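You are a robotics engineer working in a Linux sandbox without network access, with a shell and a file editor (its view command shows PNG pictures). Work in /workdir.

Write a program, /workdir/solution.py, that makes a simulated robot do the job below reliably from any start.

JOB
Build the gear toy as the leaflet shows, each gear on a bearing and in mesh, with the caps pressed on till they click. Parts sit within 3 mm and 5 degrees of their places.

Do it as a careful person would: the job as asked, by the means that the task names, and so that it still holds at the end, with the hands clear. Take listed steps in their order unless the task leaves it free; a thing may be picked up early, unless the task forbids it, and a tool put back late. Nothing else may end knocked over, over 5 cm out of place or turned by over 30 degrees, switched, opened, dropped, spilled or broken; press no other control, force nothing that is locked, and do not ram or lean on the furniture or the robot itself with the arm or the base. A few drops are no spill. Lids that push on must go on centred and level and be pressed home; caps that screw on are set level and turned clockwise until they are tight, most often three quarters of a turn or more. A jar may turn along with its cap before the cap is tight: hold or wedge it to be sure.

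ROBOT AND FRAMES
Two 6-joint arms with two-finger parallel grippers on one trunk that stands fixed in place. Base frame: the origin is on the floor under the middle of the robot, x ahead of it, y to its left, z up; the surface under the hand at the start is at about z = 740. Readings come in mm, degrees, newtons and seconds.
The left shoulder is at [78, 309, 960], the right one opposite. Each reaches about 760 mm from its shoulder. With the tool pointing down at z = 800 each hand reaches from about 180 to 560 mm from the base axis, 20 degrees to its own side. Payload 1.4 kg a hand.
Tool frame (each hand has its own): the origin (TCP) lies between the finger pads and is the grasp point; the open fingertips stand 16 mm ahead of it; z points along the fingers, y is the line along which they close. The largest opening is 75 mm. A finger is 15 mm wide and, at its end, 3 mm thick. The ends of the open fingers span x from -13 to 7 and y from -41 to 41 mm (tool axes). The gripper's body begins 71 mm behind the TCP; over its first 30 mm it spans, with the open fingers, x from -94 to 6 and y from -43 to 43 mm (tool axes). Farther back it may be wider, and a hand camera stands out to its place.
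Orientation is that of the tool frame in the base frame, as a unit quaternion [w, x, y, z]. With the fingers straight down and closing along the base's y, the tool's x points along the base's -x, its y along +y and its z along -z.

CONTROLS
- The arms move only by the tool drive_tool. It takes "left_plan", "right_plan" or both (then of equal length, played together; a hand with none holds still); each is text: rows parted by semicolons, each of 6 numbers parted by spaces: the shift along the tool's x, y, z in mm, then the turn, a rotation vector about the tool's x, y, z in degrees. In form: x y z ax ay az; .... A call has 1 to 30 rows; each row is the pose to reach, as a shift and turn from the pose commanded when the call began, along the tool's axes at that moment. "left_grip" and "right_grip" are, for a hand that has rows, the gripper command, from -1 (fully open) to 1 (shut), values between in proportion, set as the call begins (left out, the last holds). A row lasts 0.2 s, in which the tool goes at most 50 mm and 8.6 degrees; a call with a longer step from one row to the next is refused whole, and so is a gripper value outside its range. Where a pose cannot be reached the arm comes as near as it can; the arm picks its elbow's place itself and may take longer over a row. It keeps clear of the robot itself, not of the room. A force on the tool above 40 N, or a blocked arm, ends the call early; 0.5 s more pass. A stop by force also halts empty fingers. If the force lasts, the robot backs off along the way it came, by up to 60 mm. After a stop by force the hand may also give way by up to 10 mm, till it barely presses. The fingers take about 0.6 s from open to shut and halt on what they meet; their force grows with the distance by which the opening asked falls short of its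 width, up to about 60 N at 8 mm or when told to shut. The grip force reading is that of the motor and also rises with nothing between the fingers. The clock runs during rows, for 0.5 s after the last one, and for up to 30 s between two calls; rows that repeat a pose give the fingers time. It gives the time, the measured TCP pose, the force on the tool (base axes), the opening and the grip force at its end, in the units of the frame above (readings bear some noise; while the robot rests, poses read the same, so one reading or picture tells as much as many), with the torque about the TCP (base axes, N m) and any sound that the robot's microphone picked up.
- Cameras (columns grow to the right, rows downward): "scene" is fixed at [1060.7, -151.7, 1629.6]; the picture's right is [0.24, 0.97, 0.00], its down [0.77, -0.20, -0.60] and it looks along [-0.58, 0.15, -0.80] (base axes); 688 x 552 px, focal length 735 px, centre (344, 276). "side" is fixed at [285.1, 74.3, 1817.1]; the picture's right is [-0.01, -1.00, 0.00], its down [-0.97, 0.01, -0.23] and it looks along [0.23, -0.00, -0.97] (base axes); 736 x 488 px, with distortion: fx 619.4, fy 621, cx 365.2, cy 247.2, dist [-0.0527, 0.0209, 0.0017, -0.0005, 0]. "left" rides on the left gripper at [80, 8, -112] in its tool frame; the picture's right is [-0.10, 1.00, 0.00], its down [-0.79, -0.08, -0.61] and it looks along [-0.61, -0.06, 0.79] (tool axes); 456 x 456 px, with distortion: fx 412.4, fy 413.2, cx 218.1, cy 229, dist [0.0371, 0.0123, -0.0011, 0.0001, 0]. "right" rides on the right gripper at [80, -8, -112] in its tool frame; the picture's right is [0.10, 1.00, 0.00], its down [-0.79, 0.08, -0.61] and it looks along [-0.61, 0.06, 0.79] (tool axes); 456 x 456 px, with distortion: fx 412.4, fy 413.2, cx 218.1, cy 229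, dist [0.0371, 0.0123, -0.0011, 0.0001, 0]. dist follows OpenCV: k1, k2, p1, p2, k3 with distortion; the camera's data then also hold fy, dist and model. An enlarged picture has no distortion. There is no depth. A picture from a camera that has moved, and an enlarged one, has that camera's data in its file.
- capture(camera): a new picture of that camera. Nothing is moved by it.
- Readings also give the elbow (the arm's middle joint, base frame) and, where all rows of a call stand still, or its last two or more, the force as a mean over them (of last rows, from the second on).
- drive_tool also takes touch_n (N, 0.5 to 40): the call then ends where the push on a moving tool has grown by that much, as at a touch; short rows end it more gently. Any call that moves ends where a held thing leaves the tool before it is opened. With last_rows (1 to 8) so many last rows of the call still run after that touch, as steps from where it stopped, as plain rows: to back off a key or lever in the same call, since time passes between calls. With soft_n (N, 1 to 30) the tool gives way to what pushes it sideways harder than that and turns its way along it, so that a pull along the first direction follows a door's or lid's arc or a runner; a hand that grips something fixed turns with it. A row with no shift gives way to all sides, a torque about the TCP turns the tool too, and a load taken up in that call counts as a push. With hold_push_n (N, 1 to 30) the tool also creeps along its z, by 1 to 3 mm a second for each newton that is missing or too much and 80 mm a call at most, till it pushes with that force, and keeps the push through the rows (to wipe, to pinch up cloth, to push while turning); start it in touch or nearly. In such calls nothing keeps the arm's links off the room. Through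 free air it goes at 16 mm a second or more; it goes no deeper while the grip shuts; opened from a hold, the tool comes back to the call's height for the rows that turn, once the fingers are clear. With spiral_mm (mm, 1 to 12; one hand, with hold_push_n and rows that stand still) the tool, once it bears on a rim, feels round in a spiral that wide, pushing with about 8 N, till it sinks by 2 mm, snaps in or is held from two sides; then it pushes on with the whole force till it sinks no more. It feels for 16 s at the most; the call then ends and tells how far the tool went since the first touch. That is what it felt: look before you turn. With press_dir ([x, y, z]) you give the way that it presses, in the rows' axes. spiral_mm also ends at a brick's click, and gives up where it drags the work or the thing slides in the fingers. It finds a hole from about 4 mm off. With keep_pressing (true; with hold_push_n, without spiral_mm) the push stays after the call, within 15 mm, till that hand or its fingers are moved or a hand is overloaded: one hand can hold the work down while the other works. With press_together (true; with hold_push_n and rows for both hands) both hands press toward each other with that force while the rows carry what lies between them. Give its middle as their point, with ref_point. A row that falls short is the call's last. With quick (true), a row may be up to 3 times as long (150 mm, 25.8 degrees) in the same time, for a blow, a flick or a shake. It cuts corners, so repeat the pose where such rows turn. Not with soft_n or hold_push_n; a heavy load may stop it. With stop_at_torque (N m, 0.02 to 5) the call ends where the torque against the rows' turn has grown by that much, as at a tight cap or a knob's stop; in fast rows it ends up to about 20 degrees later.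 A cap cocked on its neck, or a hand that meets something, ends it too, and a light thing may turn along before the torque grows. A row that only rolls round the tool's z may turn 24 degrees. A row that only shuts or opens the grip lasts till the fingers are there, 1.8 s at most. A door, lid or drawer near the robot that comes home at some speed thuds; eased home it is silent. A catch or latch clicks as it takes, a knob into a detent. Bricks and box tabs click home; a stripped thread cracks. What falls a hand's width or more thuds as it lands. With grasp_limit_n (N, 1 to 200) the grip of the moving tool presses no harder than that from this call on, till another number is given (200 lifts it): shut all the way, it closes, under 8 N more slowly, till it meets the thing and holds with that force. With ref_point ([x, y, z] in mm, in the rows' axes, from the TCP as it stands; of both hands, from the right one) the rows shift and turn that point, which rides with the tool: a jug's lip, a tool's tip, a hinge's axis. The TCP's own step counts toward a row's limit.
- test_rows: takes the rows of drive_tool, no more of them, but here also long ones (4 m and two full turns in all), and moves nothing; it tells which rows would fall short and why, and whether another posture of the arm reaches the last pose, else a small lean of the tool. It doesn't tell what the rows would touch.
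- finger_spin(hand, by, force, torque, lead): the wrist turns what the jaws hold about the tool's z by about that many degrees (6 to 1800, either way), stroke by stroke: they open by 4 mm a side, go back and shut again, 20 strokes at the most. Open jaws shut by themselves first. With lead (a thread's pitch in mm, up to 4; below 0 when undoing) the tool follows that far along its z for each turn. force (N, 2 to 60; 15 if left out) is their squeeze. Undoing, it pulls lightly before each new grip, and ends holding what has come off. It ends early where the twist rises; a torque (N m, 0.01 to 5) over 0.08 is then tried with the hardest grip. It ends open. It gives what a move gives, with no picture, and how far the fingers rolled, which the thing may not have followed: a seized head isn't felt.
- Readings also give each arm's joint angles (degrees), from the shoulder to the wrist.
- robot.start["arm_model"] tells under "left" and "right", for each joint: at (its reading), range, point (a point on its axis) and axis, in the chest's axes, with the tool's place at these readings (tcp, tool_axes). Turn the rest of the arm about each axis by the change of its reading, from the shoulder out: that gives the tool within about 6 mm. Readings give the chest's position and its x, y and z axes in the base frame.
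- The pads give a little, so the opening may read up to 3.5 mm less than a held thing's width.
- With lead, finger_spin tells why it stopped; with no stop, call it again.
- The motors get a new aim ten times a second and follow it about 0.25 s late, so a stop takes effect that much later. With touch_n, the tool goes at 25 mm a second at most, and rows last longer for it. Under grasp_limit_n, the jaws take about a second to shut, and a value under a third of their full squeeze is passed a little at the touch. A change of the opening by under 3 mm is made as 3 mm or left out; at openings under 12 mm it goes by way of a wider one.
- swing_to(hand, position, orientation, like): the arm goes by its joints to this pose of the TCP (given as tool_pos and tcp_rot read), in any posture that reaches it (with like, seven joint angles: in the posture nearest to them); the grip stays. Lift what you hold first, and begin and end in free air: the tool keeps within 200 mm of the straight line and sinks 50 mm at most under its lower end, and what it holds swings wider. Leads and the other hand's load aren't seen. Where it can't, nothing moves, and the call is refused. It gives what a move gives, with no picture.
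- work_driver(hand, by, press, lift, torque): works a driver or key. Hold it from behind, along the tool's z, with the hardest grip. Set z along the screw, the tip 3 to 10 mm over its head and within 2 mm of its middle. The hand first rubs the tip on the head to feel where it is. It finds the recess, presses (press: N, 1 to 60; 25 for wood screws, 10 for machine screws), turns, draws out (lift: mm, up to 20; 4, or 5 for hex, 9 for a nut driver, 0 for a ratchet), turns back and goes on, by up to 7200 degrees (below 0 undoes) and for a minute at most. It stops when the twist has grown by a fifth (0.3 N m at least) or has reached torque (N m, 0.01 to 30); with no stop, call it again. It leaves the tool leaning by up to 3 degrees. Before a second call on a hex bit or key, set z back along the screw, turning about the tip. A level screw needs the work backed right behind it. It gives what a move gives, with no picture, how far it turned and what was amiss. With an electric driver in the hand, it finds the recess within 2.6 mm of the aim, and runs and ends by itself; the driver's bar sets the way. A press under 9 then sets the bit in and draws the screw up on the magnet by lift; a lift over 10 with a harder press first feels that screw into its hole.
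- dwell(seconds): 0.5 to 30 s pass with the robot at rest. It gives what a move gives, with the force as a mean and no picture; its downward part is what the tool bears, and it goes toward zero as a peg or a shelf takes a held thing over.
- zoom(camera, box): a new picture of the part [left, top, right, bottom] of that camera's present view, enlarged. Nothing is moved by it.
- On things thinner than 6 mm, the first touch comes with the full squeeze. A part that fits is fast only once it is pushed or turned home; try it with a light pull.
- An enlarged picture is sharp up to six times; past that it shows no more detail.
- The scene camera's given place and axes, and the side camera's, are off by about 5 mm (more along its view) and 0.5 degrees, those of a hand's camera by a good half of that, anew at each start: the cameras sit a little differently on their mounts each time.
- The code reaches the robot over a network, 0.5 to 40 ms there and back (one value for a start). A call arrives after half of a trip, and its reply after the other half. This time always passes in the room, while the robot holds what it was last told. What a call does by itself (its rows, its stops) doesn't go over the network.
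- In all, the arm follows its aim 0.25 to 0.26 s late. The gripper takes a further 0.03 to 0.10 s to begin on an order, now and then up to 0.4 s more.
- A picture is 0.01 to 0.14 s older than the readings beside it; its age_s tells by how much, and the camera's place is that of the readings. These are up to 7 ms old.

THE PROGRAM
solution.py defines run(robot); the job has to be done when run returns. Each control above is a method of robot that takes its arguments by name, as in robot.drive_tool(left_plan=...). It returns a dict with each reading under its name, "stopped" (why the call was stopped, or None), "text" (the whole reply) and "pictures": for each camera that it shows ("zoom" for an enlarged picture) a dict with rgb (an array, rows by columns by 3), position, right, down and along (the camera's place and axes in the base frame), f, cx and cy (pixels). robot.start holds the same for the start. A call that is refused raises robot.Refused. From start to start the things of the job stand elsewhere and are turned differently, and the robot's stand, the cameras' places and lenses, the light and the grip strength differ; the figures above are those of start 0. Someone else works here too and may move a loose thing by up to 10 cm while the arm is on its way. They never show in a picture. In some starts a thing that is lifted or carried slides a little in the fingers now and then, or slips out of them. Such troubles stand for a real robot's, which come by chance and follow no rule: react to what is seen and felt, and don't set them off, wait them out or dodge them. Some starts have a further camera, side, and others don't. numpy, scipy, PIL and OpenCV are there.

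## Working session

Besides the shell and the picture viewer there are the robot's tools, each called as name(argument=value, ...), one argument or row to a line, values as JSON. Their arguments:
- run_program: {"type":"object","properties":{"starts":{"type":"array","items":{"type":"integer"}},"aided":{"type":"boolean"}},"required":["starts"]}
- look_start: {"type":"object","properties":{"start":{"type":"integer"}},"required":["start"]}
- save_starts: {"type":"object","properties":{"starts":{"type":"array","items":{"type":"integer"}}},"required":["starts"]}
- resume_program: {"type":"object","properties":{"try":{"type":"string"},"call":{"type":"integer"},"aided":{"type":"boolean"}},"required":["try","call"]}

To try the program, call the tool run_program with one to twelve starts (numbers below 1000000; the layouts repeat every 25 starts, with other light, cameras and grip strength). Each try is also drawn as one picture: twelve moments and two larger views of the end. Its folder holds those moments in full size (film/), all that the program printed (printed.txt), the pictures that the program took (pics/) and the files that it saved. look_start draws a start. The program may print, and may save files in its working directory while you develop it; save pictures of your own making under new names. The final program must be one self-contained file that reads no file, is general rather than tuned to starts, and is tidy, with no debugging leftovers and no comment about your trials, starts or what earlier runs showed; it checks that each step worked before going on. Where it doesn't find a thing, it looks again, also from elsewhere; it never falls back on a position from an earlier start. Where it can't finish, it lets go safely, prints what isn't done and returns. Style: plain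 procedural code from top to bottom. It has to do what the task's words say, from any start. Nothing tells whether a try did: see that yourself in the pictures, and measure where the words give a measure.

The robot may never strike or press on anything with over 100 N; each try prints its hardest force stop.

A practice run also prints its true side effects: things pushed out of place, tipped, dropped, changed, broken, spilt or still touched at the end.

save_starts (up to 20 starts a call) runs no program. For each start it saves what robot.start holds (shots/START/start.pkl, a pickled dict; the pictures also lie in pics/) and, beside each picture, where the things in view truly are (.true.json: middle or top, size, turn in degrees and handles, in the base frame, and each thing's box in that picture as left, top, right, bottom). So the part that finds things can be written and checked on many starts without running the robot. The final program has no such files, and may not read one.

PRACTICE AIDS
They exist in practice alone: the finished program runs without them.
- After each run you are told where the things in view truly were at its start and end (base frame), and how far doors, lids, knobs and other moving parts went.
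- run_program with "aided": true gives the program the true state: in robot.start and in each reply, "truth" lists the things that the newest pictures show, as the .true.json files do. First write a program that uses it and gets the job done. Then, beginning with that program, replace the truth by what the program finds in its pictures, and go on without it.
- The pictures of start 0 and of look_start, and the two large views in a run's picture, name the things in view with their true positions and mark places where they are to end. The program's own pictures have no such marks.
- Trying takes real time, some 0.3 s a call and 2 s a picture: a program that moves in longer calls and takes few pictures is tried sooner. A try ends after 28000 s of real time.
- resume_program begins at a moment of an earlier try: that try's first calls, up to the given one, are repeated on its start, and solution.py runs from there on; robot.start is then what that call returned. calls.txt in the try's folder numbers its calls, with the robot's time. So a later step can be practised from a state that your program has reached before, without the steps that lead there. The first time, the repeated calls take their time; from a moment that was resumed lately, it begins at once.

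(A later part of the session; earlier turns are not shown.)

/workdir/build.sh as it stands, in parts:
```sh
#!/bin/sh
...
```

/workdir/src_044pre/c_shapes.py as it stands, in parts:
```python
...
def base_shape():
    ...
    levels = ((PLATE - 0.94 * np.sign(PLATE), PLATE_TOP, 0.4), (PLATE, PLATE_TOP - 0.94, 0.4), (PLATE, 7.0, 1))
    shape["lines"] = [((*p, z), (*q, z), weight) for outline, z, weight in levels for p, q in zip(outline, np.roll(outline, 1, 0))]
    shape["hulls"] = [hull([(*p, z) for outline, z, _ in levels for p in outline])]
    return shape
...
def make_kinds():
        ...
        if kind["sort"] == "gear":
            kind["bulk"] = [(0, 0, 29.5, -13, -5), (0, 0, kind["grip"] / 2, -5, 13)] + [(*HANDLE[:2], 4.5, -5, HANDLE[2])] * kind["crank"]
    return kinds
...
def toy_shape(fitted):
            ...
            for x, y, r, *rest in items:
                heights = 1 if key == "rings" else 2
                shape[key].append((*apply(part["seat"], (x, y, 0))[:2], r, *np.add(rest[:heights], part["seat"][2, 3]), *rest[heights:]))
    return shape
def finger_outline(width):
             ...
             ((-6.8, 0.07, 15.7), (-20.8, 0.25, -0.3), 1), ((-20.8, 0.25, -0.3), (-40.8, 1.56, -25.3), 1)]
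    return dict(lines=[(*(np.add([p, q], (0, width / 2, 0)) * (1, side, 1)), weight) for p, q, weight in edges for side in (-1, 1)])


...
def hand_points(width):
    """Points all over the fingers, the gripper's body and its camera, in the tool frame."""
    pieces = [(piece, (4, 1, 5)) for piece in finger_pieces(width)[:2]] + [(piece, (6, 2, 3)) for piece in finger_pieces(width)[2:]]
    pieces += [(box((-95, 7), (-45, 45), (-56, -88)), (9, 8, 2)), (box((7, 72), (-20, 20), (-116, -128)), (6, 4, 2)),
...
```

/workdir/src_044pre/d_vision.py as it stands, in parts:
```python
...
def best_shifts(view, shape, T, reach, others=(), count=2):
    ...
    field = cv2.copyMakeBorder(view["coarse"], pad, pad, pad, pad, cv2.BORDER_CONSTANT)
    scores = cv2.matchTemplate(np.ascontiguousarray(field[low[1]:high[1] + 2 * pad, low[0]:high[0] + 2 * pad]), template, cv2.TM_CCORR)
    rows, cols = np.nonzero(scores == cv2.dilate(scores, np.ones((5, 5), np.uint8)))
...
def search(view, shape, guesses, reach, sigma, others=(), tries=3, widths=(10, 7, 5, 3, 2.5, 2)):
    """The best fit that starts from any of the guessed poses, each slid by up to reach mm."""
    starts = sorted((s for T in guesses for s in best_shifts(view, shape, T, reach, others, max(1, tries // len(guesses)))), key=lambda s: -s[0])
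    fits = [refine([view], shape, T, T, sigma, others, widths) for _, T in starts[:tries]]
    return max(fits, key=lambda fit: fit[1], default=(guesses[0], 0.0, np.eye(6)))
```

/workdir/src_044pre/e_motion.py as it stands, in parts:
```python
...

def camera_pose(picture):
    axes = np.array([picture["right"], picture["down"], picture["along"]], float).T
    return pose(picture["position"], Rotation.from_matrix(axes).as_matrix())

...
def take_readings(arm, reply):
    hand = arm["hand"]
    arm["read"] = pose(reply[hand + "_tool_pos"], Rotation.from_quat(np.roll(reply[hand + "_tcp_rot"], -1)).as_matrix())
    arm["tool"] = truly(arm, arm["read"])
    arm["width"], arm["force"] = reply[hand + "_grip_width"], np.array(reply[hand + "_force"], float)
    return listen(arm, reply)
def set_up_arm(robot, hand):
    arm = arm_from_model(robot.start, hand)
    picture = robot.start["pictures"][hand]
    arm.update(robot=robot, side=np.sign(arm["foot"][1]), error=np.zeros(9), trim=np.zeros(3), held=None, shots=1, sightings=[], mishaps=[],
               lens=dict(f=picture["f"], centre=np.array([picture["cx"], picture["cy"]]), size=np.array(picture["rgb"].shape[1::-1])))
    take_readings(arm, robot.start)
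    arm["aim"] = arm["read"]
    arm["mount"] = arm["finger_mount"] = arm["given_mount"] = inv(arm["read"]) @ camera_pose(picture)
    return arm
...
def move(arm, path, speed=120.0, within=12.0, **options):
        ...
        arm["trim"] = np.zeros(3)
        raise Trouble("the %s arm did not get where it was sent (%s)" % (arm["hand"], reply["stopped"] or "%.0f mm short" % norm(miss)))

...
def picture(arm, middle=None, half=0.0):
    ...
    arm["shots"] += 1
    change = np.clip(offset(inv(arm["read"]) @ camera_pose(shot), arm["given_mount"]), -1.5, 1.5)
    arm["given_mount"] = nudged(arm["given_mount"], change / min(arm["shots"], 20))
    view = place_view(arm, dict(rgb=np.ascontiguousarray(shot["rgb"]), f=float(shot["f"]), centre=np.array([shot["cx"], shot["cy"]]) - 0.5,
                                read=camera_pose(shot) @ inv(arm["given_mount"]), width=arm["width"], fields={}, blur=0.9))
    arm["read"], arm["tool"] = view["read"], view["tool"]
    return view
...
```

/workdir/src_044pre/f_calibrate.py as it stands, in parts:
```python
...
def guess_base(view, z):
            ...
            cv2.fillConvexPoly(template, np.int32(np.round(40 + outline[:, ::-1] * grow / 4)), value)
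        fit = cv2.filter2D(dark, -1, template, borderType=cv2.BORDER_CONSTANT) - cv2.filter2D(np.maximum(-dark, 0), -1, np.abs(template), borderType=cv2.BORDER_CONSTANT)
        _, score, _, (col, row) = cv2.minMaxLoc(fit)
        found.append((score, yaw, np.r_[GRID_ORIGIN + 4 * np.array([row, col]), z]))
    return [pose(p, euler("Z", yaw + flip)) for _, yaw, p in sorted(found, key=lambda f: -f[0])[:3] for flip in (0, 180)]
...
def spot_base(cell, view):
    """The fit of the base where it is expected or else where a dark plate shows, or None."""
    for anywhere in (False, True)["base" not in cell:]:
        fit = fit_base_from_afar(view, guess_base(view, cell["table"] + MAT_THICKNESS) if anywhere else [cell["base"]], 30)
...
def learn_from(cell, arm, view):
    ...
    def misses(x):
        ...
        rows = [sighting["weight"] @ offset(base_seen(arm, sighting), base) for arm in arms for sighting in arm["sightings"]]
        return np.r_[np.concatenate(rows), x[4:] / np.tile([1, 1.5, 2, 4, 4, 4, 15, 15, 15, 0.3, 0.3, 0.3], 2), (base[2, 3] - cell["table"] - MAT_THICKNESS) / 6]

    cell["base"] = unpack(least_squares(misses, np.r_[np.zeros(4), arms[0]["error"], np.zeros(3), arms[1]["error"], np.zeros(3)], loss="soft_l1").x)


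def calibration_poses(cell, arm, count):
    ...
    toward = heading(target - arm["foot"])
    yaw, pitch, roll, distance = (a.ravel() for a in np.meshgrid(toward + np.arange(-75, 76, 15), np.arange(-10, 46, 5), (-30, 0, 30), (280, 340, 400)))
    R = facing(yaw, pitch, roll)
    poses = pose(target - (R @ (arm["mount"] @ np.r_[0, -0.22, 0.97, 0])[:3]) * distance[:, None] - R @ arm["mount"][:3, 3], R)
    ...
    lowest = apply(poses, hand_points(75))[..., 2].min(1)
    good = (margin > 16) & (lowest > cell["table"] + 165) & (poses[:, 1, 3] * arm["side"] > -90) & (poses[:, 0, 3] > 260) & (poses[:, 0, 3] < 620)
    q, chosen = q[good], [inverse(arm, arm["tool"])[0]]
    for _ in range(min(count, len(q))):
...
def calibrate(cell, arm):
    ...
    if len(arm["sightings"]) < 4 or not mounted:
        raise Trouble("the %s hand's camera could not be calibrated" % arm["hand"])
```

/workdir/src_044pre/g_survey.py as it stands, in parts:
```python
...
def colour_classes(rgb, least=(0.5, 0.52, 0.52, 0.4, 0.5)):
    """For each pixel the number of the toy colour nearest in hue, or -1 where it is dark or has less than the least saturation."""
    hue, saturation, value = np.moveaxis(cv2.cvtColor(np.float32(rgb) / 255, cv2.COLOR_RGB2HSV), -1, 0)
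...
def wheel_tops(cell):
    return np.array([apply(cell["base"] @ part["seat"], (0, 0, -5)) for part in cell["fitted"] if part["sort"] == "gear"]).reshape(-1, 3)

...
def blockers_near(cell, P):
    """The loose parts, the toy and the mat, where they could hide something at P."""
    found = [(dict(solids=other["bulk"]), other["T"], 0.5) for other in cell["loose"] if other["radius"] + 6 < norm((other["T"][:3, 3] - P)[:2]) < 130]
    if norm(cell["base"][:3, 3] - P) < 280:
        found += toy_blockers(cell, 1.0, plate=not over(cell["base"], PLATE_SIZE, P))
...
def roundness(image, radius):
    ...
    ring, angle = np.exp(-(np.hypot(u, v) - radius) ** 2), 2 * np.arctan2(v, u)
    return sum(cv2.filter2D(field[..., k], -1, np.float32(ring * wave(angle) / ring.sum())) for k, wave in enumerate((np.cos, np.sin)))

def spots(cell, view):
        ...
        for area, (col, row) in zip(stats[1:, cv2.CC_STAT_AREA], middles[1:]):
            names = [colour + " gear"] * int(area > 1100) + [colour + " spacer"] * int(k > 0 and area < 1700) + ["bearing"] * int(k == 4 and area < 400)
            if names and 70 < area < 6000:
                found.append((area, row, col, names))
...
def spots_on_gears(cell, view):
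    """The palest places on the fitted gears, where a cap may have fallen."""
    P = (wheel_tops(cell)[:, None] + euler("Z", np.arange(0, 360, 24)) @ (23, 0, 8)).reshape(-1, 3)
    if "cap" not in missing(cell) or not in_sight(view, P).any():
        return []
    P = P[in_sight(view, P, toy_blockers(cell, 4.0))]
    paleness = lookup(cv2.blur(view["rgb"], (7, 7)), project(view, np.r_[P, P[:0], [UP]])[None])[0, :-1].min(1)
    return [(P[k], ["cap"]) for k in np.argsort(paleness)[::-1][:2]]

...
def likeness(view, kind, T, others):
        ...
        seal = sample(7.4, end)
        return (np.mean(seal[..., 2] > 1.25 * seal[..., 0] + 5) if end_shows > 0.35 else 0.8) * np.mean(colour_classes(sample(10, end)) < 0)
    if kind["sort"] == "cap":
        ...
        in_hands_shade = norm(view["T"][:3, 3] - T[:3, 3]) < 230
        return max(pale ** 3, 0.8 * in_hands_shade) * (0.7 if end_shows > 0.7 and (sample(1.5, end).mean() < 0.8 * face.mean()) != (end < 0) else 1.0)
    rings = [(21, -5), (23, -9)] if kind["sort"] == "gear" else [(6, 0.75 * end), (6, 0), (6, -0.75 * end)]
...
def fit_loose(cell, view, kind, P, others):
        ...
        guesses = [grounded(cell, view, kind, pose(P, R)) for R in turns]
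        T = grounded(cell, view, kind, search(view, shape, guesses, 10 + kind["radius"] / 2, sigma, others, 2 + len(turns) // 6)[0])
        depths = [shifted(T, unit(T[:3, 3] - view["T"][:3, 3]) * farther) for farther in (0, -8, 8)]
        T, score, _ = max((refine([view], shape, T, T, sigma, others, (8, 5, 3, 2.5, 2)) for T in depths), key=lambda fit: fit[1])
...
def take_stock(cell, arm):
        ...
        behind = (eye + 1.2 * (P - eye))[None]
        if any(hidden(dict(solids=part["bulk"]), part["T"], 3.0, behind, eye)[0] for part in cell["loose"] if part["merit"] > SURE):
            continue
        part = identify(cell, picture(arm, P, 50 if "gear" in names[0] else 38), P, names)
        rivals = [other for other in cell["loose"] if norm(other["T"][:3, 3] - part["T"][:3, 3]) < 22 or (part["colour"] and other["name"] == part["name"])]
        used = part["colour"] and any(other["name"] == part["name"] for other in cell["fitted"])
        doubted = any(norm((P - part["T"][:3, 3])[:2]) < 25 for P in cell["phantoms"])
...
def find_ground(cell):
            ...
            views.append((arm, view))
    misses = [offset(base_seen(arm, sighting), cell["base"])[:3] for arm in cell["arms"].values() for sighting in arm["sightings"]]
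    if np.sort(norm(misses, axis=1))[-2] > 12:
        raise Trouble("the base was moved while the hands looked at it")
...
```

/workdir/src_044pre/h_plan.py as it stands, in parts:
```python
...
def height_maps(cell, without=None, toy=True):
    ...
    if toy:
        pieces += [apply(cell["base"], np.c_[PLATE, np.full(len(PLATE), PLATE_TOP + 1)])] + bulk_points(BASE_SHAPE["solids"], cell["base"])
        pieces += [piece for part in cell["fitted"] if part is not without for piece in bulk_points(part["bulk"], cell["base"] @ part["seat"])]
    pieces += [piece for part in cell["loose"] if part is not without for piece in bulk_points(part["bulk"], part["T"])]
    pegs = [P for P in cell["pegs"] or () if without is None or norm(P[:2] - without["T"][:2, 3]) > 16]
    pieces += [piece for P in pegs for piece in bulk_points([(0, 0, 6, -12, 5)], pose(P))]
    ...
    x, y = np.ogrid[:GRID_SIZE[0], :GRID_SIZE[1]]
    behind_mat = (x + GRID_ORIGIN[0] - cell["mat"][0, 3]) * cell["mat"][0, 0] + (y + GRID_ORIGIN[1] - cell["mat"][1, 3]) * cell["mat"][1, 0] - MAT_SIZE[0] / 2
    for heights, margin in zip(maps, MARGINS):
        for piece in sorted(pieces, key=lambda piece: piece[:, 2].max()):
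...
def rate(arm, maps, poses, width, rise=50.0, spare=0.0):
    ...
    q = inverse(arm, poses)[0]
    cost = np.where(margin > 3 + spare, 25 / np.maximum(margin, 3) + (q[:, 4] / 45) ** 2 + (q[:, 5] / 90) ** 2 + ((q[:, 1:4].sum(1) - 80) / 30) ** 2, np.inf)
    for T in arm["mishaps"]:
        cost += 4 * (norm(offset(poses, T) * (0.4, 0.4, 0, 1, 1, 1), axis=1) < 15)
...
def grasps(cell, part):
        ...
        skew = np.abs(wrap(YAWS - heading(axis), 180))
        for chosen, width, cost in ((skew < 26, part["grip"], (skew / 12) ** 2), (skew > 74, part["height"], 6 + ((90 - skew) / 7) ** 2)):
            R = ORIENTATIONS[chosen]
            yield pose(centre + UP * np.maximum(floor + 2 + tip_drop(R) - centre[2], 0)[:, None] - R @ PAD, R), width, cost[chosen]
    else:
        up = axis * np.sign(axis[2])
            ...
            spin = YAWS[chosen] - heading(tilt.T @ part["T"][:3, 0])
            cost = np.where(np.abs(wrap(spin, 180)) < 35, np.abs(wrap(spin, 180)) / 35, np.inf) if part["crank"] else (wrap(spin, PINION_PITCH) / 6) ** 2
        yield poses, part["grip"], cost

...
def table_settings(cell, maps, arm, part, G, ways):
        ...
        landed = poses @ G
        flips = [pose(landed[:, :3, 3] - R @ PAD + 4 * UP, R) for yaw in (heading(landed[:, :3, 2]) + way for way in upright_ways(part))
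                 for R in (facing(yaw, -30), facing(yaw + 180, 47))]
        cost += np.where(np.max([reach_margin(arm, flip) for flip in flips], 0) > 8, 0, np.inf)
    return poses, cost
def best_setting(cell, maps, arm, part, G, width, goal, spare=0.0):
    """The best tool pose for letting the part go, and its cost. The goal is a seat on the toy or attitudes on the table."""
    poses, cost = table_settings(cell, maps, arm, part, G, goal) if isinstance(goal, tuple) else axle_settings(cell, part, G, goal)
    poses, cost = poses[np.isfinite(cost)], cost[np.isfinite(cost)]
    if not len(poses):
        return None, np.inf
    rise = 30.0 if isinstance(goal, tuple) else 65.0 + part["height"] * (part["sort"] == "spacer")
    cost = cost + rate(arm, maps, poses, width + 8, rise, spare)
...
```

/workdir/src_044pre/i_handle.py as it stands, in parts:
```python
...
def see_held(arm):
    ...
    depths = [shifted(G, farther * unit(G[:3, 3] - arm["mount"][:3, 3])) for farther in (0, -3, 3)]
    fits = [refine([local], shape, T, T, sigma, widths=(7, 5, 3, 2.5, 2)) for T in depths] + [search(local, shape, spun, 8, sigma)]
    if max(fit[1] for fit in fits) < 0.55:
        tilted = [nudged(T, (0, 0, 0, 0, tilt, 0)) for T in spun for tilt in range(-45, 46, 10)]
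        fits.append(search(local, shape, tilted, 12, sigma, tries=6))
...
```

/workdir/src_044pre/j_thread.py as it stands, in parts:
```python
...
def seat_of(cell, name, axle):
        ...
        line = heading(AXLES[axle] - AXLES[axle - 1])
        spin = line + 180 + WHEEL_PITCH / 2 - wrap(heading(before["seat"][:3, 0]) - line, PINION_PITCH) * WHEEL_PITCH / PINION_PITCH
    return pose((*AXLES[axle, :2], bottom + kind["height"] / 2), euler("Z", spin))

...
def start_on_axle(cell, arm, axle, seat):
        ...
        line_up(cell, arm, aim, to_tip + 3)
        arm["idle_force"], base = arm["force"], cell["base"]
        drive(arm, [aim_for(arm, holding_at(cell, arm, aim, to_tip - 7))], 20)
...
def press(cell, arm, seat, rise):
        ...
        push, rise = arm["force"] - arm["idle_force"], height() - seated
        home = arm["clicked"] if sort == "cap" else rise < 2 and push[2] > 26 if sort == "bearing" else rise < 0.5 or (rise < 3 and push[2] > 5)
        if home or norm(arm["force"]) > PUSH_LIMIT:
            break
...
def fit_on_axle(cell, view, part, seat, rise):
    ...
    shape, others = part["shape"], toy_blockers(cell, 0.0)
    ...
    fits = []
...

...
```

```bash
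cd /workdir; cat > e1.py <<'EOF'
from ed import sub
# ---- c
sub('c','''    shape["lines"] = [((*p, z), (*q, z), weight) for outline, z, weight in levels for p, q in zip(outline, np.roll(outline, 1, 0))]''',
'''    shape["lines"] = [((*p, z), (*q, z), weight) for outline, z, weight in levels
                      for p, q in zip(outline, np.roll(outline, 1, 0))]''')
sub('c','''            kind["bulk"] = [(0, 0, 29.5, -13, -5), (0, 0, kind["grip"] / 2, -5, 13)] + [(*HANDLE[:2], 4.5, -5, HANDLE[2])] * kind["crank"]''',
'''            handle = [(*HANDLE[:2], 4.5, -5, HANDLE[2])] if kind["crank"] else []
            kind["bulk"] = [(0, 0, 29.5, -13, -5), (0, 0, kind["grip"] / 2, -5, 13)] + handle''')
sub('c','''                heights = 1 if key == "rings" else 2
                shape[key].append((*apply(part["seat"], (x, y, 0))[:2], r, *np.add(rest[:heights], part["seat"][2, 3]), *rest[heights:]))''',
'''                heights = np.add(rest[:1 if key == "rings" else 2], part["seat"][2, 3])
                shape[key].append((*apply(part["seat"], (x, y, 0))[:2], r, *heights, *rest[len(heights):]))''')
sub('c','''    return dict(lines=[(*(np.add([p, q], (0, width / 2, 0)) * (1, side, 1)), weight) for p, q, weight in edges for side in (-1, 1)])''',
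'''    return dict(lines=[(*(np.add([p, q], (0, width / 2, 0)) * (1, side, 1)), weight)
                       for p, q, weight in edges for side in (-1, 1)])''')
sub('c','''    pieces = [(piece, (4, 1, 5)) for piece in finger_pieces(width)[:2]] + [(piece, (6, 2, 3)) for piece in finger_pieces(width)[2:]]''',
'''    pieces = [(piece, (4, 1, 5) if k < 2 else (6, 2, 3)) for k, piece in enumerate(finger_pieces(width))]''')
# ---- d
sub('d','''    scores = cv2.matchTemplate(np.ascontiguousarray(field[low[1]:high[1] + 2 * pad, low[0]:high[0] + 2 * pad]), template, cv2.TM_CCORR)''',
'''    window = np.ascontiguousarray(field[low[1]:high[1] + 2 * pad, low[0]:high[0] + 2 * pad])
    scores = cv2.matchTemplate(window, template, cv2.TM_CCORR)''')
sub('d','''    starts = sorted((s for T in guesses for s in best_shifts(view, shape, T, reach, others, max(1, tries // len(guesses)))), key=lambda s: -s[0])
''','''    starts = [s for T in guesses for s in best_shifts(view, shape, T, reach, others, max(1, tries // len(guesses)))]
    starts.sort(key=lambda s: -s[0])
''')
# ---- e
sub('e','''    picture = robot.start["pictures"][hand]
    arm.update(robot=robot, side=np.sign(arm["foot"][1]), error=np.zeros(9), trim=np.zeros(3), held=None, shots=1, sightings=[], mishaps=[],
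               lens=dict(f=picture["f"], centre=np.array([picture["cx"], picture["cy"]]), size=np.array(picture["rgb"].shape[1::-1])))
''','''    shot = robot.start["pictures"][hand]
    lens = dict(f=shot["f"], centre=np.array([shot["cx"], shot["cy"]]), size=np.array(shot["rgb"].shape[1::-1]))
    arm.update(robot=robot, side=np.sign(arm["foot"][1]), lens=lens, error=np.zeros(9), trim=np.zeros(3), held=None,
               shots=1, sightings=[], mishaps=[])
''')
sub('e','''inv(arm["read"]) @ camera_pose(picture)''','''inv(arm["read"]) @ camera_pose(shot)''')
sub('e','''def camera_pose(picture):
    axes = np.array([picture["right"], picture["down"], picture["along"]], float).T
    return pose(picture["position"], Rotation.from_matrix(axes).as_matrix())''','''def camera_pose(shot):
    axes = np.array([shot["right"], shot["down"], shot["along"]], float).T
    return pose(shot["position"], Rotation.from_matrix(axes).as_matrix())''')
sub('e','''        raise Trouble("the %s arm did not get where it was sent (%s)" % (arm["hand"], reply["stopped"] or "%.0f mm short" % norm(miss)))''',
'''        reason = reply["stopped"] or "%.0f mm short" % norm(miss)
        raise Trouble("the %s arm did not get where it was sent (%s)" % (arm["hand"], reason))''')
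sub('e','''    view = place_view(arm, dict(rgb=np.ascontiguousarray(shot["rgb"]), f=float(shot["f"]), centre=np.array([shot["cx"], shot["cy"]]) - 0.5,
                                read=camera_pose(shot) @ inv(arm["given_mount"]), width=arm["width"], fields={}, blur=0.9))
''','''    view = dict(rgb=np.ascontiguousarray(shot["rgb"]), f=float(shot["f"]), centre=np.array([shot["cx"], shot["cy"]]) - 0.5,
                read=camera_pose(shot) @ inv(arm["given_mount"]), width=arm["width"], fields={}, blur=0.9)
    place_view(arm, view)
''')
# ---- f
sub('f','''        fit = cv2.filter2D(dark, -1, template, borderType=cv2.BORDER_CONSTANT) - cv2.filter2D(np.maximum(-dark, 0), -1, np.abs(template), borderType=cv2.BORDER_CONSTANT)
''','''        fit = cv2.filter2D(dark, -1, template, borderType=cv2.BORDER_CONSTANT)
        fit -= cv2.filter2D(np.maximum(-dark, 0), -1, np.abs(template), borderType=cv2.BORDER_CONSTANT)
''')
sub('f','''        return np.r_[np.concatenate(rows), x[4:] / np.tile([1, 1.5, 2, 4, 4, 4, 15, 15, 15, 0.3, 0.3, 0.3], 2), (base[2, 3] - cell["table"] - MAT_THICKNESS) / 6]

    cell["base"] = unpack(least_squares(misses, np.r_[np.zeros(4), arms[0]["error"], np.zeros(3), arms[1]["error"], np.zeros(3)], loss="soft_l1").x)
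''','''        usual = np.tile([1, 1.5, 2, 4, 4, 4, 15, 15, 15, 0.3, 0.3, 0.3], 2)
        return np.r_[np.concatenate(rows), x[4:] / usual, (base[2, 3] - cell["table"] - MAT_THICKNESS) / 6]

    first = np.r_[np.zeros(4), arms[0]["error"], np.zeros(3), arms[1]["error"], np.zeros(3)]
    cell["base"] = unpack(least_squares(misses, first, loss="soft_l1").x)
''')
sub('f','''    yaw, pitch, roll, distance = (a.ravel() for a in np.meshgrid(toward + np.arange(-75, 76, 15), np.arange(-10, 46, 5), (-30, 0, 30), (280, 340, 400)))
''','''    choices = np.meshgrid(toward + np.arange(-75, 76, 15), np.arange(-10, 46, 5), (-30, 0, 30), (280, 340, 400))
    yaw, pitch, roll, distance = (a.ravel() for a in choices)
''')
sub('f','''    good = (margin > 16) & (lowest > cell["table"] + 165) & (poses[:, 1, 3] * arm["side"] > -90) & (poses[:, 0, 3] > 260) & (poses[:, 0, 3] < 620)
''','''    x, y = poses[:, :2, 3].T
    good = (margin > 16) & (lowest > cell["table"] + 165) & (y * arm["side"] > -90) & (x > 260) & (x < 620)
''')
sub('f','''    for anywhere in (False, True)["base" not in cell:]:''','''    for anywhere in (False, True) if "base" in cell else (True,):''')
sub('f','''        raise Trouble("the %s hand's camera could not be calibrated" % arm["hand"])
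''','''        raise Trouble("the %s hand's camera could not be calibrated" % arm["hand"])


''')
# ---- g
sub('g','''    """For each pixel the number of the toy colour nearest in hue, or -1 where it is dark or has less than the least saturation."""''',
'''    """For each pixel the number of the toy colour nearest in hue, or -1 where it is dark or short of the least saturation."""''')
sub('g','''    return np.array([apply(cell["base"] @ part["seat"], (0, 0, -5)) for part in cell["fitted"] if part["sort"] == "gear"]).reshape(-1, 3)''',
'''    gears = [part for part in cell["fitted"] if part["sort"] == "gear"]
    return np.reshape([apply(cell["base"] @ part["seat"], (0, 0, -5)) for part in gears], (-1, 3))''')
sub('g','''    found = [(dict(solids=other["bulk"]), other["T"], 0.5) for other in cell["loose"] if other["radius"] + 6 < norm((other["T"][:3, 3] - P)[:2]) < 130]''',
'''    found = [(dict(solids=other["bulk"]), other["T"], 0.5) for other in cell["loose"]
             if other["radius"] + 6 < norm((other["T"][:3, 3] - P)[:2]) < 130]''')
sub('g','''    return sum(cv2.filter2D(field[..., k], -1, np.float32(ring * wave(angle) / ring.sum())) for k, wave in enumerate((np.cos, np.sin)))''',
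'''    kernels = np.float32(ring * [np.cos(angle), np.sin(angle)] / ring.sum())
    return sum(cv2.filter2D(field[..., k], -1, kernel) for k, kernel in enumerate(kernels))''')
sub('g','''            names = [colour + " gear"] * int(area > 1100) + [colour + " spacer"] * int(k > 0 and area < 1700) + ["bearing"] * int(k == 4 and area < 400)
''','''            sizes = {colour + " gear": area > 1100, colour + " spacer": area < 1700, "bearing": colour == "blue" and area < 400}
            names = [name for name, fits in sizes.items() if fits and name in KINDS]
''')
sub('g','''    P = (wheel_tops(cell)[:, None] + euler("Z", np.arange(0, 360, 24)) @ (23, 0, 8)).reshape(-1, 3)
    if "cap" not in missing(cell) or not in_sight(view, P).any():
        return []
    P = P[in_sight(view, P, toy_blockers(cell, 4.0))]
    paleness = lookup(cv2.blur(view["rgb"], (7, 7)), project(view, np.r_[P, P[:0], [UP]])[None])[0, :-1].min(1)
''','''    P = (wheel_tops(cell)[:, None] + euler("Z", np.arange(0, 360, 24)) @ (23, 0, 8)).reshape(-1, 3)
    P = P[in_sight(view, P, toy_blockers(cell, 4.0))]
    if "cap" not in missing(cell) or not len(P):
        return []
    paleness = lookup(cv2.blur(view["rgb"], (7, 7)), project(view, P)[None])[0].min(1)
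''')
sub('g','''        return (np.mean(seal[..., 2] > 1.25 * seal[..., 0] + 5) if end_shows > 0.35 else 0.8) * np.mean(colour_classes(sample(10, end)) < 0)''',
'''        blue = np.mean(seal[..., 2] > 1.25 * seal[..., 0] + 5) if end_shows > 0.35 else 0.8
        return blue * np.mean(colour_classes(sample(10, end)) < 0)''')
sub('g','''        return max(pale ** 3, 0.8 * in_hands_shade) * (0.7 if end_shows > 0.7 and (sample(1.5, end).mean() < 0.8 * face.mean()) != (end < 0) else 1.0)''',
'''        wrong_way_up = end_shows > 0.7 and (sample(1.5, end).mean() < 0.8 * face.mean()) != (end < 0)
        return max(pale ** 3, 0.8 * in_hands_shade) * (0.7 if wrong_way_up else 1.0)''')
sub('g','''        T = grounded(cell, view, kind, search(view, shape, guesses, 10 + kind["radius"] / 2, sigma, others, 2 + len(turns) // 6)[0])
''','''        T = search(view, shape, guesses, 10 + kind["radius"] / 2, sigma, others, 2 + len(turns) // 6)[0]
        T = grounded(cell, view, kind, T)
''')
sub('g','''        if any(hidden(dict(solids=part["bulk"]), part["T"], 3.0, behind, eye)[0] for part in cell["loose"] if part["merit"] > SURE):
''','''        known = [part for part in cell["loose"] if part["merit"] > SURE]
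        if any(hidden(dict(solids=part["bulk"]), part["T"], 3.0, behind, eye)[0] for part in known):
''')
sub('g','''        rivals = [other for other in cell["loose"] if norm(other["T"][:3, 3] - part["T"][:3, 3]) < 22 or (part["colour"] and other["name"] == part["name"])]''',
'''        rivals = [other for other in cell["loose"]
                  if norm(other["T"][:3, 3] - part["T"][:3, 3]) < 22 or (part["colour"] and other["name"] == part["name"])]''')
sub('g','''    misses = [offset(base_seen(arm, sighting), cell["base"])[:3] for arm in cell["arms"].values() for sighting in arm["sightings"]]''',
'''    misses = [offset(base_seen(arm, sighting), cell["base"])[:3]
              for arm in cell["arms"].values() for sighting in arm["sightings"]]''')
# ---- h
sub('h','''        pieces += [apply(cell["base"], np.c_[PLATE, np.full(len(PLATE), PLATE_TOP + 1)])] + bulk_points(BASE_SHAPE["solids"], cell["base"])
        pieces += [piece for part in cell["fitted"] if part is not without for piece in bulk_points(part["bulk"], cell["base"] @ part["seat"])]
''','''        pieces += [apply(cell["base"], np.c_[PLATE, np.full(len(PLATE), PLATE_TOP + 1)])]
        pieces += bulk_points(BASE_SHAPE["solids"], cell["base"])
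        pieces += [piece for part in cell["fitted"] for piece in bulk_points(part["bulk"], cell["base"] @ part["seat"])]
''')
sub('h','''    behind_mat = (x + GRID_ORIGIN[0] - cell["mat"][0, 3]) * cell["mat"][0, 0] + (y + GRID_ORIGIN[1] - cell["mat"][1, 3]) * cell["mat"][1, 0] - MAT_SIZE[0] / 2
''','''    mat = inv(cell["mat"])
    behind_mat = (x + GRID_ORIGIN[0]) * mat[0, 0] + (y + GRID_ORIGIN[1]) * mat[0, 1] + mat[0, 3] - MAT_SIZE[0] / 2
''')
sub('h','''    cost = np.where(margin > 3 + spare, 25 / np.maximum(margin, 3) + (q[:, 4] / 45) ** 2 + (q[:, 5] / 90) ** 2 + ((q[:, 1:4].sum(1) - 80) / 30) ** 2, np.inf)
''','''    twist = (q[:, 4] / 45) ** 2 + (q[:, 5] / 90) ** 2 + ((q[:, 1:4].sum(1) - 80) / 30) ** 2
    cost = np.where(margin > 3 + spare, 25 / np.maximum(margin, 3) + twist, np.inf)
''')
sub('h','''        for chosen, width, cost in ((skew < 26, part["grip"], (skew / 12) ** 2), (skew > 74, part["height"], 6 + ((90 - skew) / 7) ** 2)):
            R = ORIENTATIONS[chosen]
            yield pose(centre + UP * np.maximum(floor + 2 + tip_drop(R) - centre[2], 0)[:, None] - R @ PAD, R), width, cost[chosen]
''','''        by_sides = skew < 26, part["grip"], (skew / 12) ** 2
        by_ends = skew > 74, part["height"], 6 + ((90 - skew) / 7) ** 2
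        for chosen, width, cost in (by_sides, by_ends):
            R = ORIENTATIONS[chosen]
            rise = np.maximum(floor + 2 + tip_drop(R) - centre[2], 0)
            yield pose(centre + UP * rise[:, None] - R @ PAD, R), width, cost[chosen]
''')
sub('h','''            cost = np.where(np.abs(wrap(spin, 180)) < 35, np.abs(wrap(spin, 180)) / 35, np.inf) if part["crank"] else (wrap(spin, PINION_PITCH) / 6) ** 2
''','''            to_handle = np.abs(wrap(spin, 180)) / 35
            cost = np.where(to_handle < 1, to_handle, np.inf) if part["crank"] else (wrap(spin, PINION_PITCH) / 6) ** 2
''')
sub('h','''        flips = [pose(landed[:, :3, 3] - R @ PAD + 4 * UP, R) for yaw in (heading(landed[:, :3, 2]) + way for way in upright_ways(part))
                 for R in (facing(yaw, -30), facing(yaw + 180, 47))]
''','''        yaws = [heading(landed[:, :3, 2]) + way for way in upright_ways(part)]
        flips = [pose(landed[:, :3, 3] - R @ PAD + 4 * UP, R) for yaw in yaws for R in (facing(yaw, -30), facing(yaw + 180, 47))]
''')
sub('h','''    poses, cost = table_settings(cell, maps, arm, part, G, goal) if isinstance(goal, tuple) else axle_settings(cell, part, G, goal)
''','''    on_table = isinstance(goal, tuple)
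    poses, cost = table_settings(cell, maps, arm, part, G, goal) if on_table else axle_settings(cell, part, G, goal)
''')
sub('h','''    rise = 30.0 if isinstance(goal, tuple) else''','''    rise = 30.0 if on_table else''')
# ---- i
sub('i','''    fits = [refine([local], shape, T, T, sigma, widths=(7, 5, 3, 2.5, 2)) for T in depths] + [search(local, shape, spun, 8, sigma)]
''','''    fits = [refine([local], shape, T, T, sigma, widths=(7, 5, 3, 2.5, 2)) for T in depths]
    fits.append(search(local, shape, spun, 8, sigma))
''')
# ---- j
sub('j','''        spin = line + 180 + WHEEL_PITCH / 2 - wrap(heading(before["seat"][:3, 0]) - line, PINION_PITCH) * WHEEL_PITCH / PINION_PITCH
''','''        tooth = wrap(heading(before["seat"][:3, 0]) - line, PINION_PITCH) / PINION_PITCH
        spin = line + 180 + (0.5 - tooth) * WHEEL_PITCH
''')
sub('j','''        home = arm["clicked"] if sort == "cap" else rise < 2 and push[2] > 26 if sort == "bearing" else rise < 0.5 or (rise < 3 and push[2] > 5)
''','''        slid_home = rise < 0.5 or (rise < 3 and push[2] > 5)
        home = {"cap": arm["clicked"], "bearing": rise < 2 and push[2] > 26}.get(sort, slid_home)
''')
sub('j','''    """The part's pose in the base's frame if it shows up to so many mm above its seat, or perched askew at that height; else None."""''',
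'''    """The part's pose in the base's frame if it shows up to so many mm above its seat, or perched askew there; else None."""''')
sub('j','''    straight = [(pose((0, 0, z), euler("Z", spin)), (0.4, 0.4, 3, 1, 1, 5)) for z in np.arange(0, rise + 8, 2.5) for spin in spins]
    askew = [(pose((0, 0, rise), euler("ZYZ", way, 14, spin - way)), (2, 2, 3, 6, 6, 5)) for way in range(0, 360, 60) for spin in spins]
''','''    straight = [(pose((0, 0, z), euler("Z", spin)), (0.4, 0.4, 3, 1, 1, 5))
                for z in np.arange(0, rise + 8, 2.5) for spin in spins]
    askew = [(pose((0, 0, rise), euler("ZYZ", way, 14, spin - way)), (2, 2, 3, 6, 6, 5))
             for way in range(0, 360, 60) for spin in spins]
''')
sub('j','''    if score > (0.35 if part["sort"] == "gear" else 0.5) and likeness(view, part, T, others) > 0.4 and norm(found[:2]) < 1.2 + 2 * sigma[0]:
''','''    shows = score > (0.35 if part["sort"] == "gear" else 0.5) and likeness(view, part, T, others) > 0.4
    if shows and norm(found[:2]) < 1.2 + 2 * sigma[0]:
''')
sub('j','''        try:
            see_toy(cell, views, 10, [(dict(solids=part["bulk"]), cell["base"] @ shifted(seat, z * UP), 3.0) for z in np.arange(0, rise + 5, 6)])
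''','''        places = [cell["base"] @ shifted(seat, z * UP) for z in np.arange(0, rise + 5, 6)]
        try:
            see_toy(cell, views, 10, [(dict(solids=part["bulk"]), T, 3.0) for T in places])
''')
sub('j','''    """Presses the held part home and lets go. Notes how the hand held it, and returns how far above the seat it was felt to be."""''',
'''    """Presses the held part home and lets go. Notes how it was held, and returns how far above the seat it was felt to be."""''')
# ---- k
sub('k','''        poses = pose((max(start[0, 3] - back, 260), start[1, 3] + arm["side"] * aside, cell["table"] + 240), facing(0, np.arange(5, 50, 5)))
''','''        place = max(start[0, 3] - back, 260), start[1, 3] + arm["side"] * aside, cell["table"] + 240
        poses = pose(place, facing(0, np.arange(5, 50, 5)))
''')
sub('k','''        fits = [fit_base_from_afar(view, near, reach, shape, held_blockers(arm)) for near, reach in (([start], 12), (guesses, 120))]
''','''        fits = [fit_base_from_afar(view, near, reach, shape, held_blockers(arm))
                for near, reach in (([start], 12), (guesses, 120))]
''')
sub('k','''    places = start[:3, 3] + [(-back, aside, 0) for back in range(0, 200, 10) for aside in range(-140, 141, 10) if abs(aside) <= 0.7 * back]
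''','''    places = start[:3, 3] + [(-back, aside, 0) for back in range(0, 200, 10) for aside in range(-140, 141, 10)
                             if abs(aside) <= 0.7 * back]
''')
sub('k','''    """Takes the base by two neighbouring axles and slides it along the mat. The pair is chosen so that it swings square, if at all."""''',
'''    """Takes the base by two neighbouring axles and slides it along the mat. The pair is chosen so that it swings square."""''')
EOF
python3 e1.py; awk 'length>130 {print FILENAME":"FNR": "$0}' src/*.py; for f in src/*.py; do tail -c 3 $f | xxd -p; done
```

```text
bash: xxd: command not found
bash: xxd: command not found
bash: xxd: command not found
bash: xxd: command not found
bash: xxd: command not found
bash: xxd: command not found
bash: xxd: command not found
bash: xxd: command not found
bash: xxd: command not found
bash: xxd: command not found
bash: xxd: command not found
bash: xxd: command not found
```

```bash
cd /workdir; cat > e2.py <<'EOF'
from ed import sub
sub('i','''    if cost == np.inf:
        raise Trouble("there is no place for the %s" % part["name"])
''','''    if cost == np.inf:
        T = beside_mat(cell, maps, arm)
''')
sub('i','''def set_down(cell, arm, ways):''','''def beside_mat(cell, maps, arm):
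    """The tool pose that brings the held part, however it sits in the fingers, down to the table near the parking place."""
    part, T = arm["held"], shifted(parking(cell, arm), (60, 0, 0))
    points = np.concatenate([hand_points(part["width"] + 14), *bulk_points(part["bulk"], part["G"])])
    return shifted(T, (1 - clearance(maps[:1], T[None], points).min()) * UP)


def set_down(cell, arm, ways):''')
sub('k','''            slide_base(cell, shift / np.ceil(norm(shift) / 55))
    return True
''','''            slide_base(cell, shift / np.ceil(norm(shift) / 55))
''')
sub('l','''def persist(cell, step, tries):
    """Repeats a step till it reports success, putting things right after each mishap."""''',
'''def persist(cell, tries, step, *arguments):
    """Does a step, and again after a mishap is put right or for as long as the step returns False."""''')
sub('l','''            if step():
''','''            if step(cell, *arguments) is not False:
''')
sub('l','''        travel(cell, arm, parking(cell, arm), 75.0)
    return True
''','''        travel(cell, arm, parking(cell, arm), 75.0)
''')
sub('l','''    cell = dict(arms={hand: set_up_arm(robot, hand) for hand in HANDS}, table=740.0, loose=[], fitted=[], phantoms=[], pegs=None,
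                pending=None)
    try:
        persist(cell, lambda: find_ground(cell) or True, 3)
        persist(cell, lambda: survey(cell) or True, 3)
''','''    arms = {hand: set_up_arm(robot, hand) for hand in HANDS}
    cell = dict(arms=arms, table=740.0, loose=[], fitted=[], phantoms=[], pegs=None, pending=None)
    try:
        persist(cell, 3, find_ground)
        persist(cell, 3, survey)
''')
sub('l','''        persist(cell, lambda: draw_base(cell), 4)
        for name, axle in STEPS:
            persist(cell, lambda: advance(cell, name, axle), 14)
''','''        persist(cell, 4, draw_base)
        for name, axle in STEPS:
            persist(cell, 14, advance, name, axle)
''')
sub('l','''            persist(cell, lambda: clear_hands(cell), 3)
''','''            persist(cell, 3, clear_hands)
''')
EOF
python3 e2.py; ./build.sh; python3 - <<'EOF'
import ast,re
s=open('/workdir/solution.py').read();t=ast.parse(s)
names=[n.name for n in t.body if isinstance(n,(ast.FunctionDef,ast.ClassDef))]
for n in t.body:
    if isinstance(n,ast.Assign):
        for x in ast.walk(n.targets[0]):
            if isinstance(x,ast.Name): names.append(x.id)
for n in names:
    if len(re.findall(r'\b'+n+r'\b',s))<2: print('unused',n)
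# unused locals / args
for f in ast.walk(t):
    if isinstance(f,ast.FunctionDef):
        st={x.id for x in ast.walk(f) if isinstance(x,ast.Name) and isinstance(x.ctx,ast.Store)}|{a.arg for a in f.args.args}
        ld={x.id for x in ast.walk(f) if isinstance(x,ast.Name) and isinstance(x.ctx,ast.Load)}
        u=st-ld-{'_'}
        if u: print(f.name,u)
import builtins
g=set(names)|set(dir(builtins))|{'cv2','np','distance_transform_edt','least_squares','ConvexHull','Rotation'}
for f in t.body:
    if isinstance(f,ast.FunctionDef):
        st={x.id for x in ast.walk(f) if isinstance(x,ast.Name) and isinstance(x.ctx,ast.Store)}|{a.arg for x in ast.walk(f) if isinstance(x,ast.arguments) for a in x.args+([x.vararg] if x.vararg else [])+([x.kwarg] if x.kwarg else [])}|{x.name for x in ast.walk(f) if isinstance(x,(ast.FunctionDef,ast.ExceptHandler))}
        ld={x.id for x in ast.walk(f) if isinstance(x,ast.Name) and isinstance(x.ctx,ast.Load)}
        if ld-st-g: print('undefined',f.name,ld-st-g)
L=s.split('\n')
for i,l in enumerate(L):
    if l.startswith('# -----') and (L[i-1] or L[i-2] or not L[i-3]): print('spacing',i,l)
print(len(L))
EOF
```

```text
1914
```

```bash
cd /workdir; cat src_044pre/*.py devlib.py > /tmp/old_sol.py; cat src/*.py devlib.py > /tmp/new_sol.py; cat > t_reg.py <<'EOF'
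import sys,glob,pickle,numpy as np
sys.path.insert(0,'/tmp')
import old_sol as A,new_sol as B
def flat(x):
    if isinstance(x,dict): return [v for k in sorted(x) if k not in('robot','shape','sightings','fields') for v in flat(x[k])]
    if isinstance(x,(list,tuple)): return [v for y in x for v in flat(y)]
    if isinstance(x,str): return [float(sum(map(ord,x)))]
    if x is None: return [-1.]
    return np.nan_to_num(np.asarray(x,float),posinf=1e9).ravel().tolist()
def cmp(name,f):
    a,b=np.array(flat(f(A))),np.array(flat(f(B)))
    print(name,len(a),'SAME' if a.shape==b.shape and np.allclose(a,b,atol=2e-3) else ('DIFF',a.shape,b.shape,a.shape==b.shape and np.abs(a-b).max()),flush=True)
cmp('kinds',lambda M:[M.KINDS,M.BASE_SHAPE,M.hand_points(30),M.finger_outline(20)])
run='039_start113'
for cp in('0','4','9','13','16'):
    f=f'runs/{run}/cp_{cp}.pkl'
    def plan(M):
        c=M.restore(None,f);name,axle=M.STEPS[len(c['fitted'])];seat=M.seat_of(c,name,axle)
        return [seat,M.toy_shape(c['fitted']),M.height_maps(c)[:,::3,::3],M.choose_move(c,[p for p in c['loose'] if p['name']==name],seat),M.wheel_tops(c),M.base_place(c)]
    cmp('plan'+cp,plan)
def vis(M):
    c=M.restore(None,f'runs/{run}/cp_0.pkl');out=[];c['pegs']=None
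    for n in range(20,45):
        v=M.load_view(run,n)
        if v['f']<500: out+=[M.spots(c,v),M.spots_on_gears(c,v)]
    v=M.load_view(run,2);out+=[M.guess_base(v,749.),M.spot_base(c,v)];arm=c['arms'][v['hand']]
    out+=[M.calibration_poses(c,arm,8)];M.learn_from(c,arm,v);out+=[c['base'],arm['error']]
    return out
cmp('vis',vis)
def fits(M):
    out=[]
    for r in M.load_fits(run)[::6]:
        v=M.load_view(run,r['n']);out+=[M.identify(r['cell'],v,r['P'],[r['name']])]
    return out
cmp('fits',fits)
def seats(M):
    out=[]
    for r in [r for r in pickle.load(open(f'runs/{run}/recs.pkl','rb')) if r['kind']=='seat'][::4]:
        c=dict(base=r['base'],fitted=[dict(M.KINDS[n],seat=s) for n,s in r['fitted']])
        out+=[M.fit_on_axle(c,M.load_view(run,r['n'][1]),M.KINDS[r['name']],r['seat'],9)]
    return out
cmp('seats',seats)
def gears(M):
    c=M.restore(None,'runs/043_start3/cp_reach.pkl');out=[]
    for n in range(446,495):
        v=M.load_view('043_start3',n)
        if v['f']<500: out+=[M.spots_on_gears(c,v)]
    return out
cmp('gears',gears)
c=B.restore(None,f'runs/{run}/cp_9.pkl')
for arm in c['arms'].values():
    p=[p for p in c['loose'] if p['name']=='red gear'][0]
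    arm['held']=dict(p,G=B.pose((0,0,14),B.euler('Y',150)),width=28);T=B.beside_mat(c,B.height_maps(c),arm);print(B.tool_txt(T),B.reach_margin(arm,T),c['table'])
EOF
time python3 t_reg.py
```

```text
kinds 2404 SAME
plan0 317715 SAME
plan4 317919 SAME
plan9 318197 SAME
plan13 318294 SAME
plan16 318383 SAME
vis 679 SAME
fits 420 SAME
seats 80 SAME
gears 88 SAME
[ 320.  -429.9  782.3] yaw 0 pitch 0 52.36736896431957 740.9282355688459
[320.  430.1 782.3] yaw 0 pitch 0 53.615312324544114 740.9282355688459
real	0m26.762s
user	0m27.663s
sys	0m0.786s
```

```bash
cd /workdir; cat > t_mock.py <<'EOF'
import sys,pickle,glob,numpy as np
sys.path.insert(0,'/tmp')
from new_sol import *
import new_sol as M
start=pickle.load(open(sorted(glob.glob('shots/*/start.pkl'))[0],'rb'))
class Robot:
    class Refused(Exception): pass
    def __init__(s):
        s.start=start;s.T={};s.w={h:75. for h in HANDS};s.n=0
        for h in HANDS:
            s.T[h]=pose(start[h+'_tool_pos'],Rotation.from_quat(np.roll(start[h+'_tcp_rot'],-1)).as_matrix())
        s.m={h:inv(s.T[h])@camera_pose(start['pictures'][h]) for h in HANDS}
    def rep(s):
        r=dict(text='',stopped=None);s.n+=1
        for h in HANDS:
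            r[h+'_tool_pos']=s.T[h][:3,3];r[h+'_tcp_rot']=np.roll(Rotation.from_matrix(s.T[h][:3,:3]).as_quat(),1);r[h+'_grip_width']=s.w[h];r[h+'_force']=[0,0,0]
        return r
    def dwell(s,seconds): return s.rep()
    def swing_to(s,hand,position,orientation): s.T[hand]=pose(position,Rotation.from_quat(np.roll(orientation,-1)).as_matrix());return s.rep()
    def drive_tool(s,**k):
        for h in HANDS:
            if h+'_plan' in k:
                v=np.array(k[h+'_plan'].split(';')[-1].split(),float);s.T[h]=s.T[h]@pose(v[:3],turn(v[3:]))
            if h+'_grip' in k: s.w[h]=(1-k[h+'_grip'])*37.5
        return s.rep()
    def zoom(s,camera,box):
        C=s.T[camera]@s.m[camera];p=start['pictures'][camera]
        return dict(text='',pictures=dict(zoom=dict(p,position=C[:3,3],right=C[:3,0],down=C[:3,1],along=C[:3,2])))
r=Robot();M.run(r);print(r.n)
r=Robot();c=restore(r,'runs/039_start113/cp_9.pkl')
for h,a in c['arms'].items(): r.T[h]=a['read'];r.w[h]=a['width']
arm=c['arms']['right'];p=[p for p in c['loose'] if p['name']=='red gear'][0];seat=seat_of(c,'red gear',0)
def t(name,f):
    try: print(name,f() is None)
    except Trouble as e: print(name,'Trouble',e)
t('find_toy',lambda:find_toy(c,arm))
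t('find_on_axle',lambda:find_on_axle(c,arm,p,seat,5))
for nm in('red gear','cap','bearing'):
    arm['held']=dict(p,**KINDS[nm],G=pose((0,0,14),euler('Y',170)),width=28);arm['idle_force']=np.zeros(3);arm['clicked']=False
    t('press',lambda:press(c,arm,seat,10))
t('rake',lambda:rake(c,[p for p in c['loose'] if p['name']=='cap'][0]))
arm['held']=dict(p,G=pose((0,0,14),euler('Y',170)),width=28)
M.best_setting=lambda *a:(None,np.inf)
t('set_down',lambda:set_down(c,arm,(0,)));print(arm['held'])
t('clear',lambda:persist(c,3,clear_hands))
EOF
time python3 t_mock.py
```

```text
Trying again: the right hand's camera could not be calibrated
Trying again: the right hand's camera could not be calibrated
Trying again: the right hand's camera could not be calibrated
Stopped: the right hand's camera could not be calibrated
Not done: orange spacer on axle 2, yellow spacer on axle 3, green spacer on axle 4, blue spacer on axle 5, bearing on axle 1, bearing on axle 2, bearing on axle 3, bearing on axle 4, bearing on axle 5, red gear on axle 1, orange gear on axle 2, yellow gear on axle 3, green gear on axle 4, blue gear on axle 5, cap on axle 1, cap on axle 2, cap on axle 3, cap on axle 4, cap on axle 5
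84
find_toy Trouble the base is not to be seen
find_on_axle Trouble the base is not to be seen
press False
press False
press False
rake Trouble the cap is not where it was
set_down True
None
clear True
real	0m19.622s
user	0m19.464s
sys	0m0.299s
```

```bash
cd /workdir; ./build.sh devlib.py full.py
```

```text
(no output)
```

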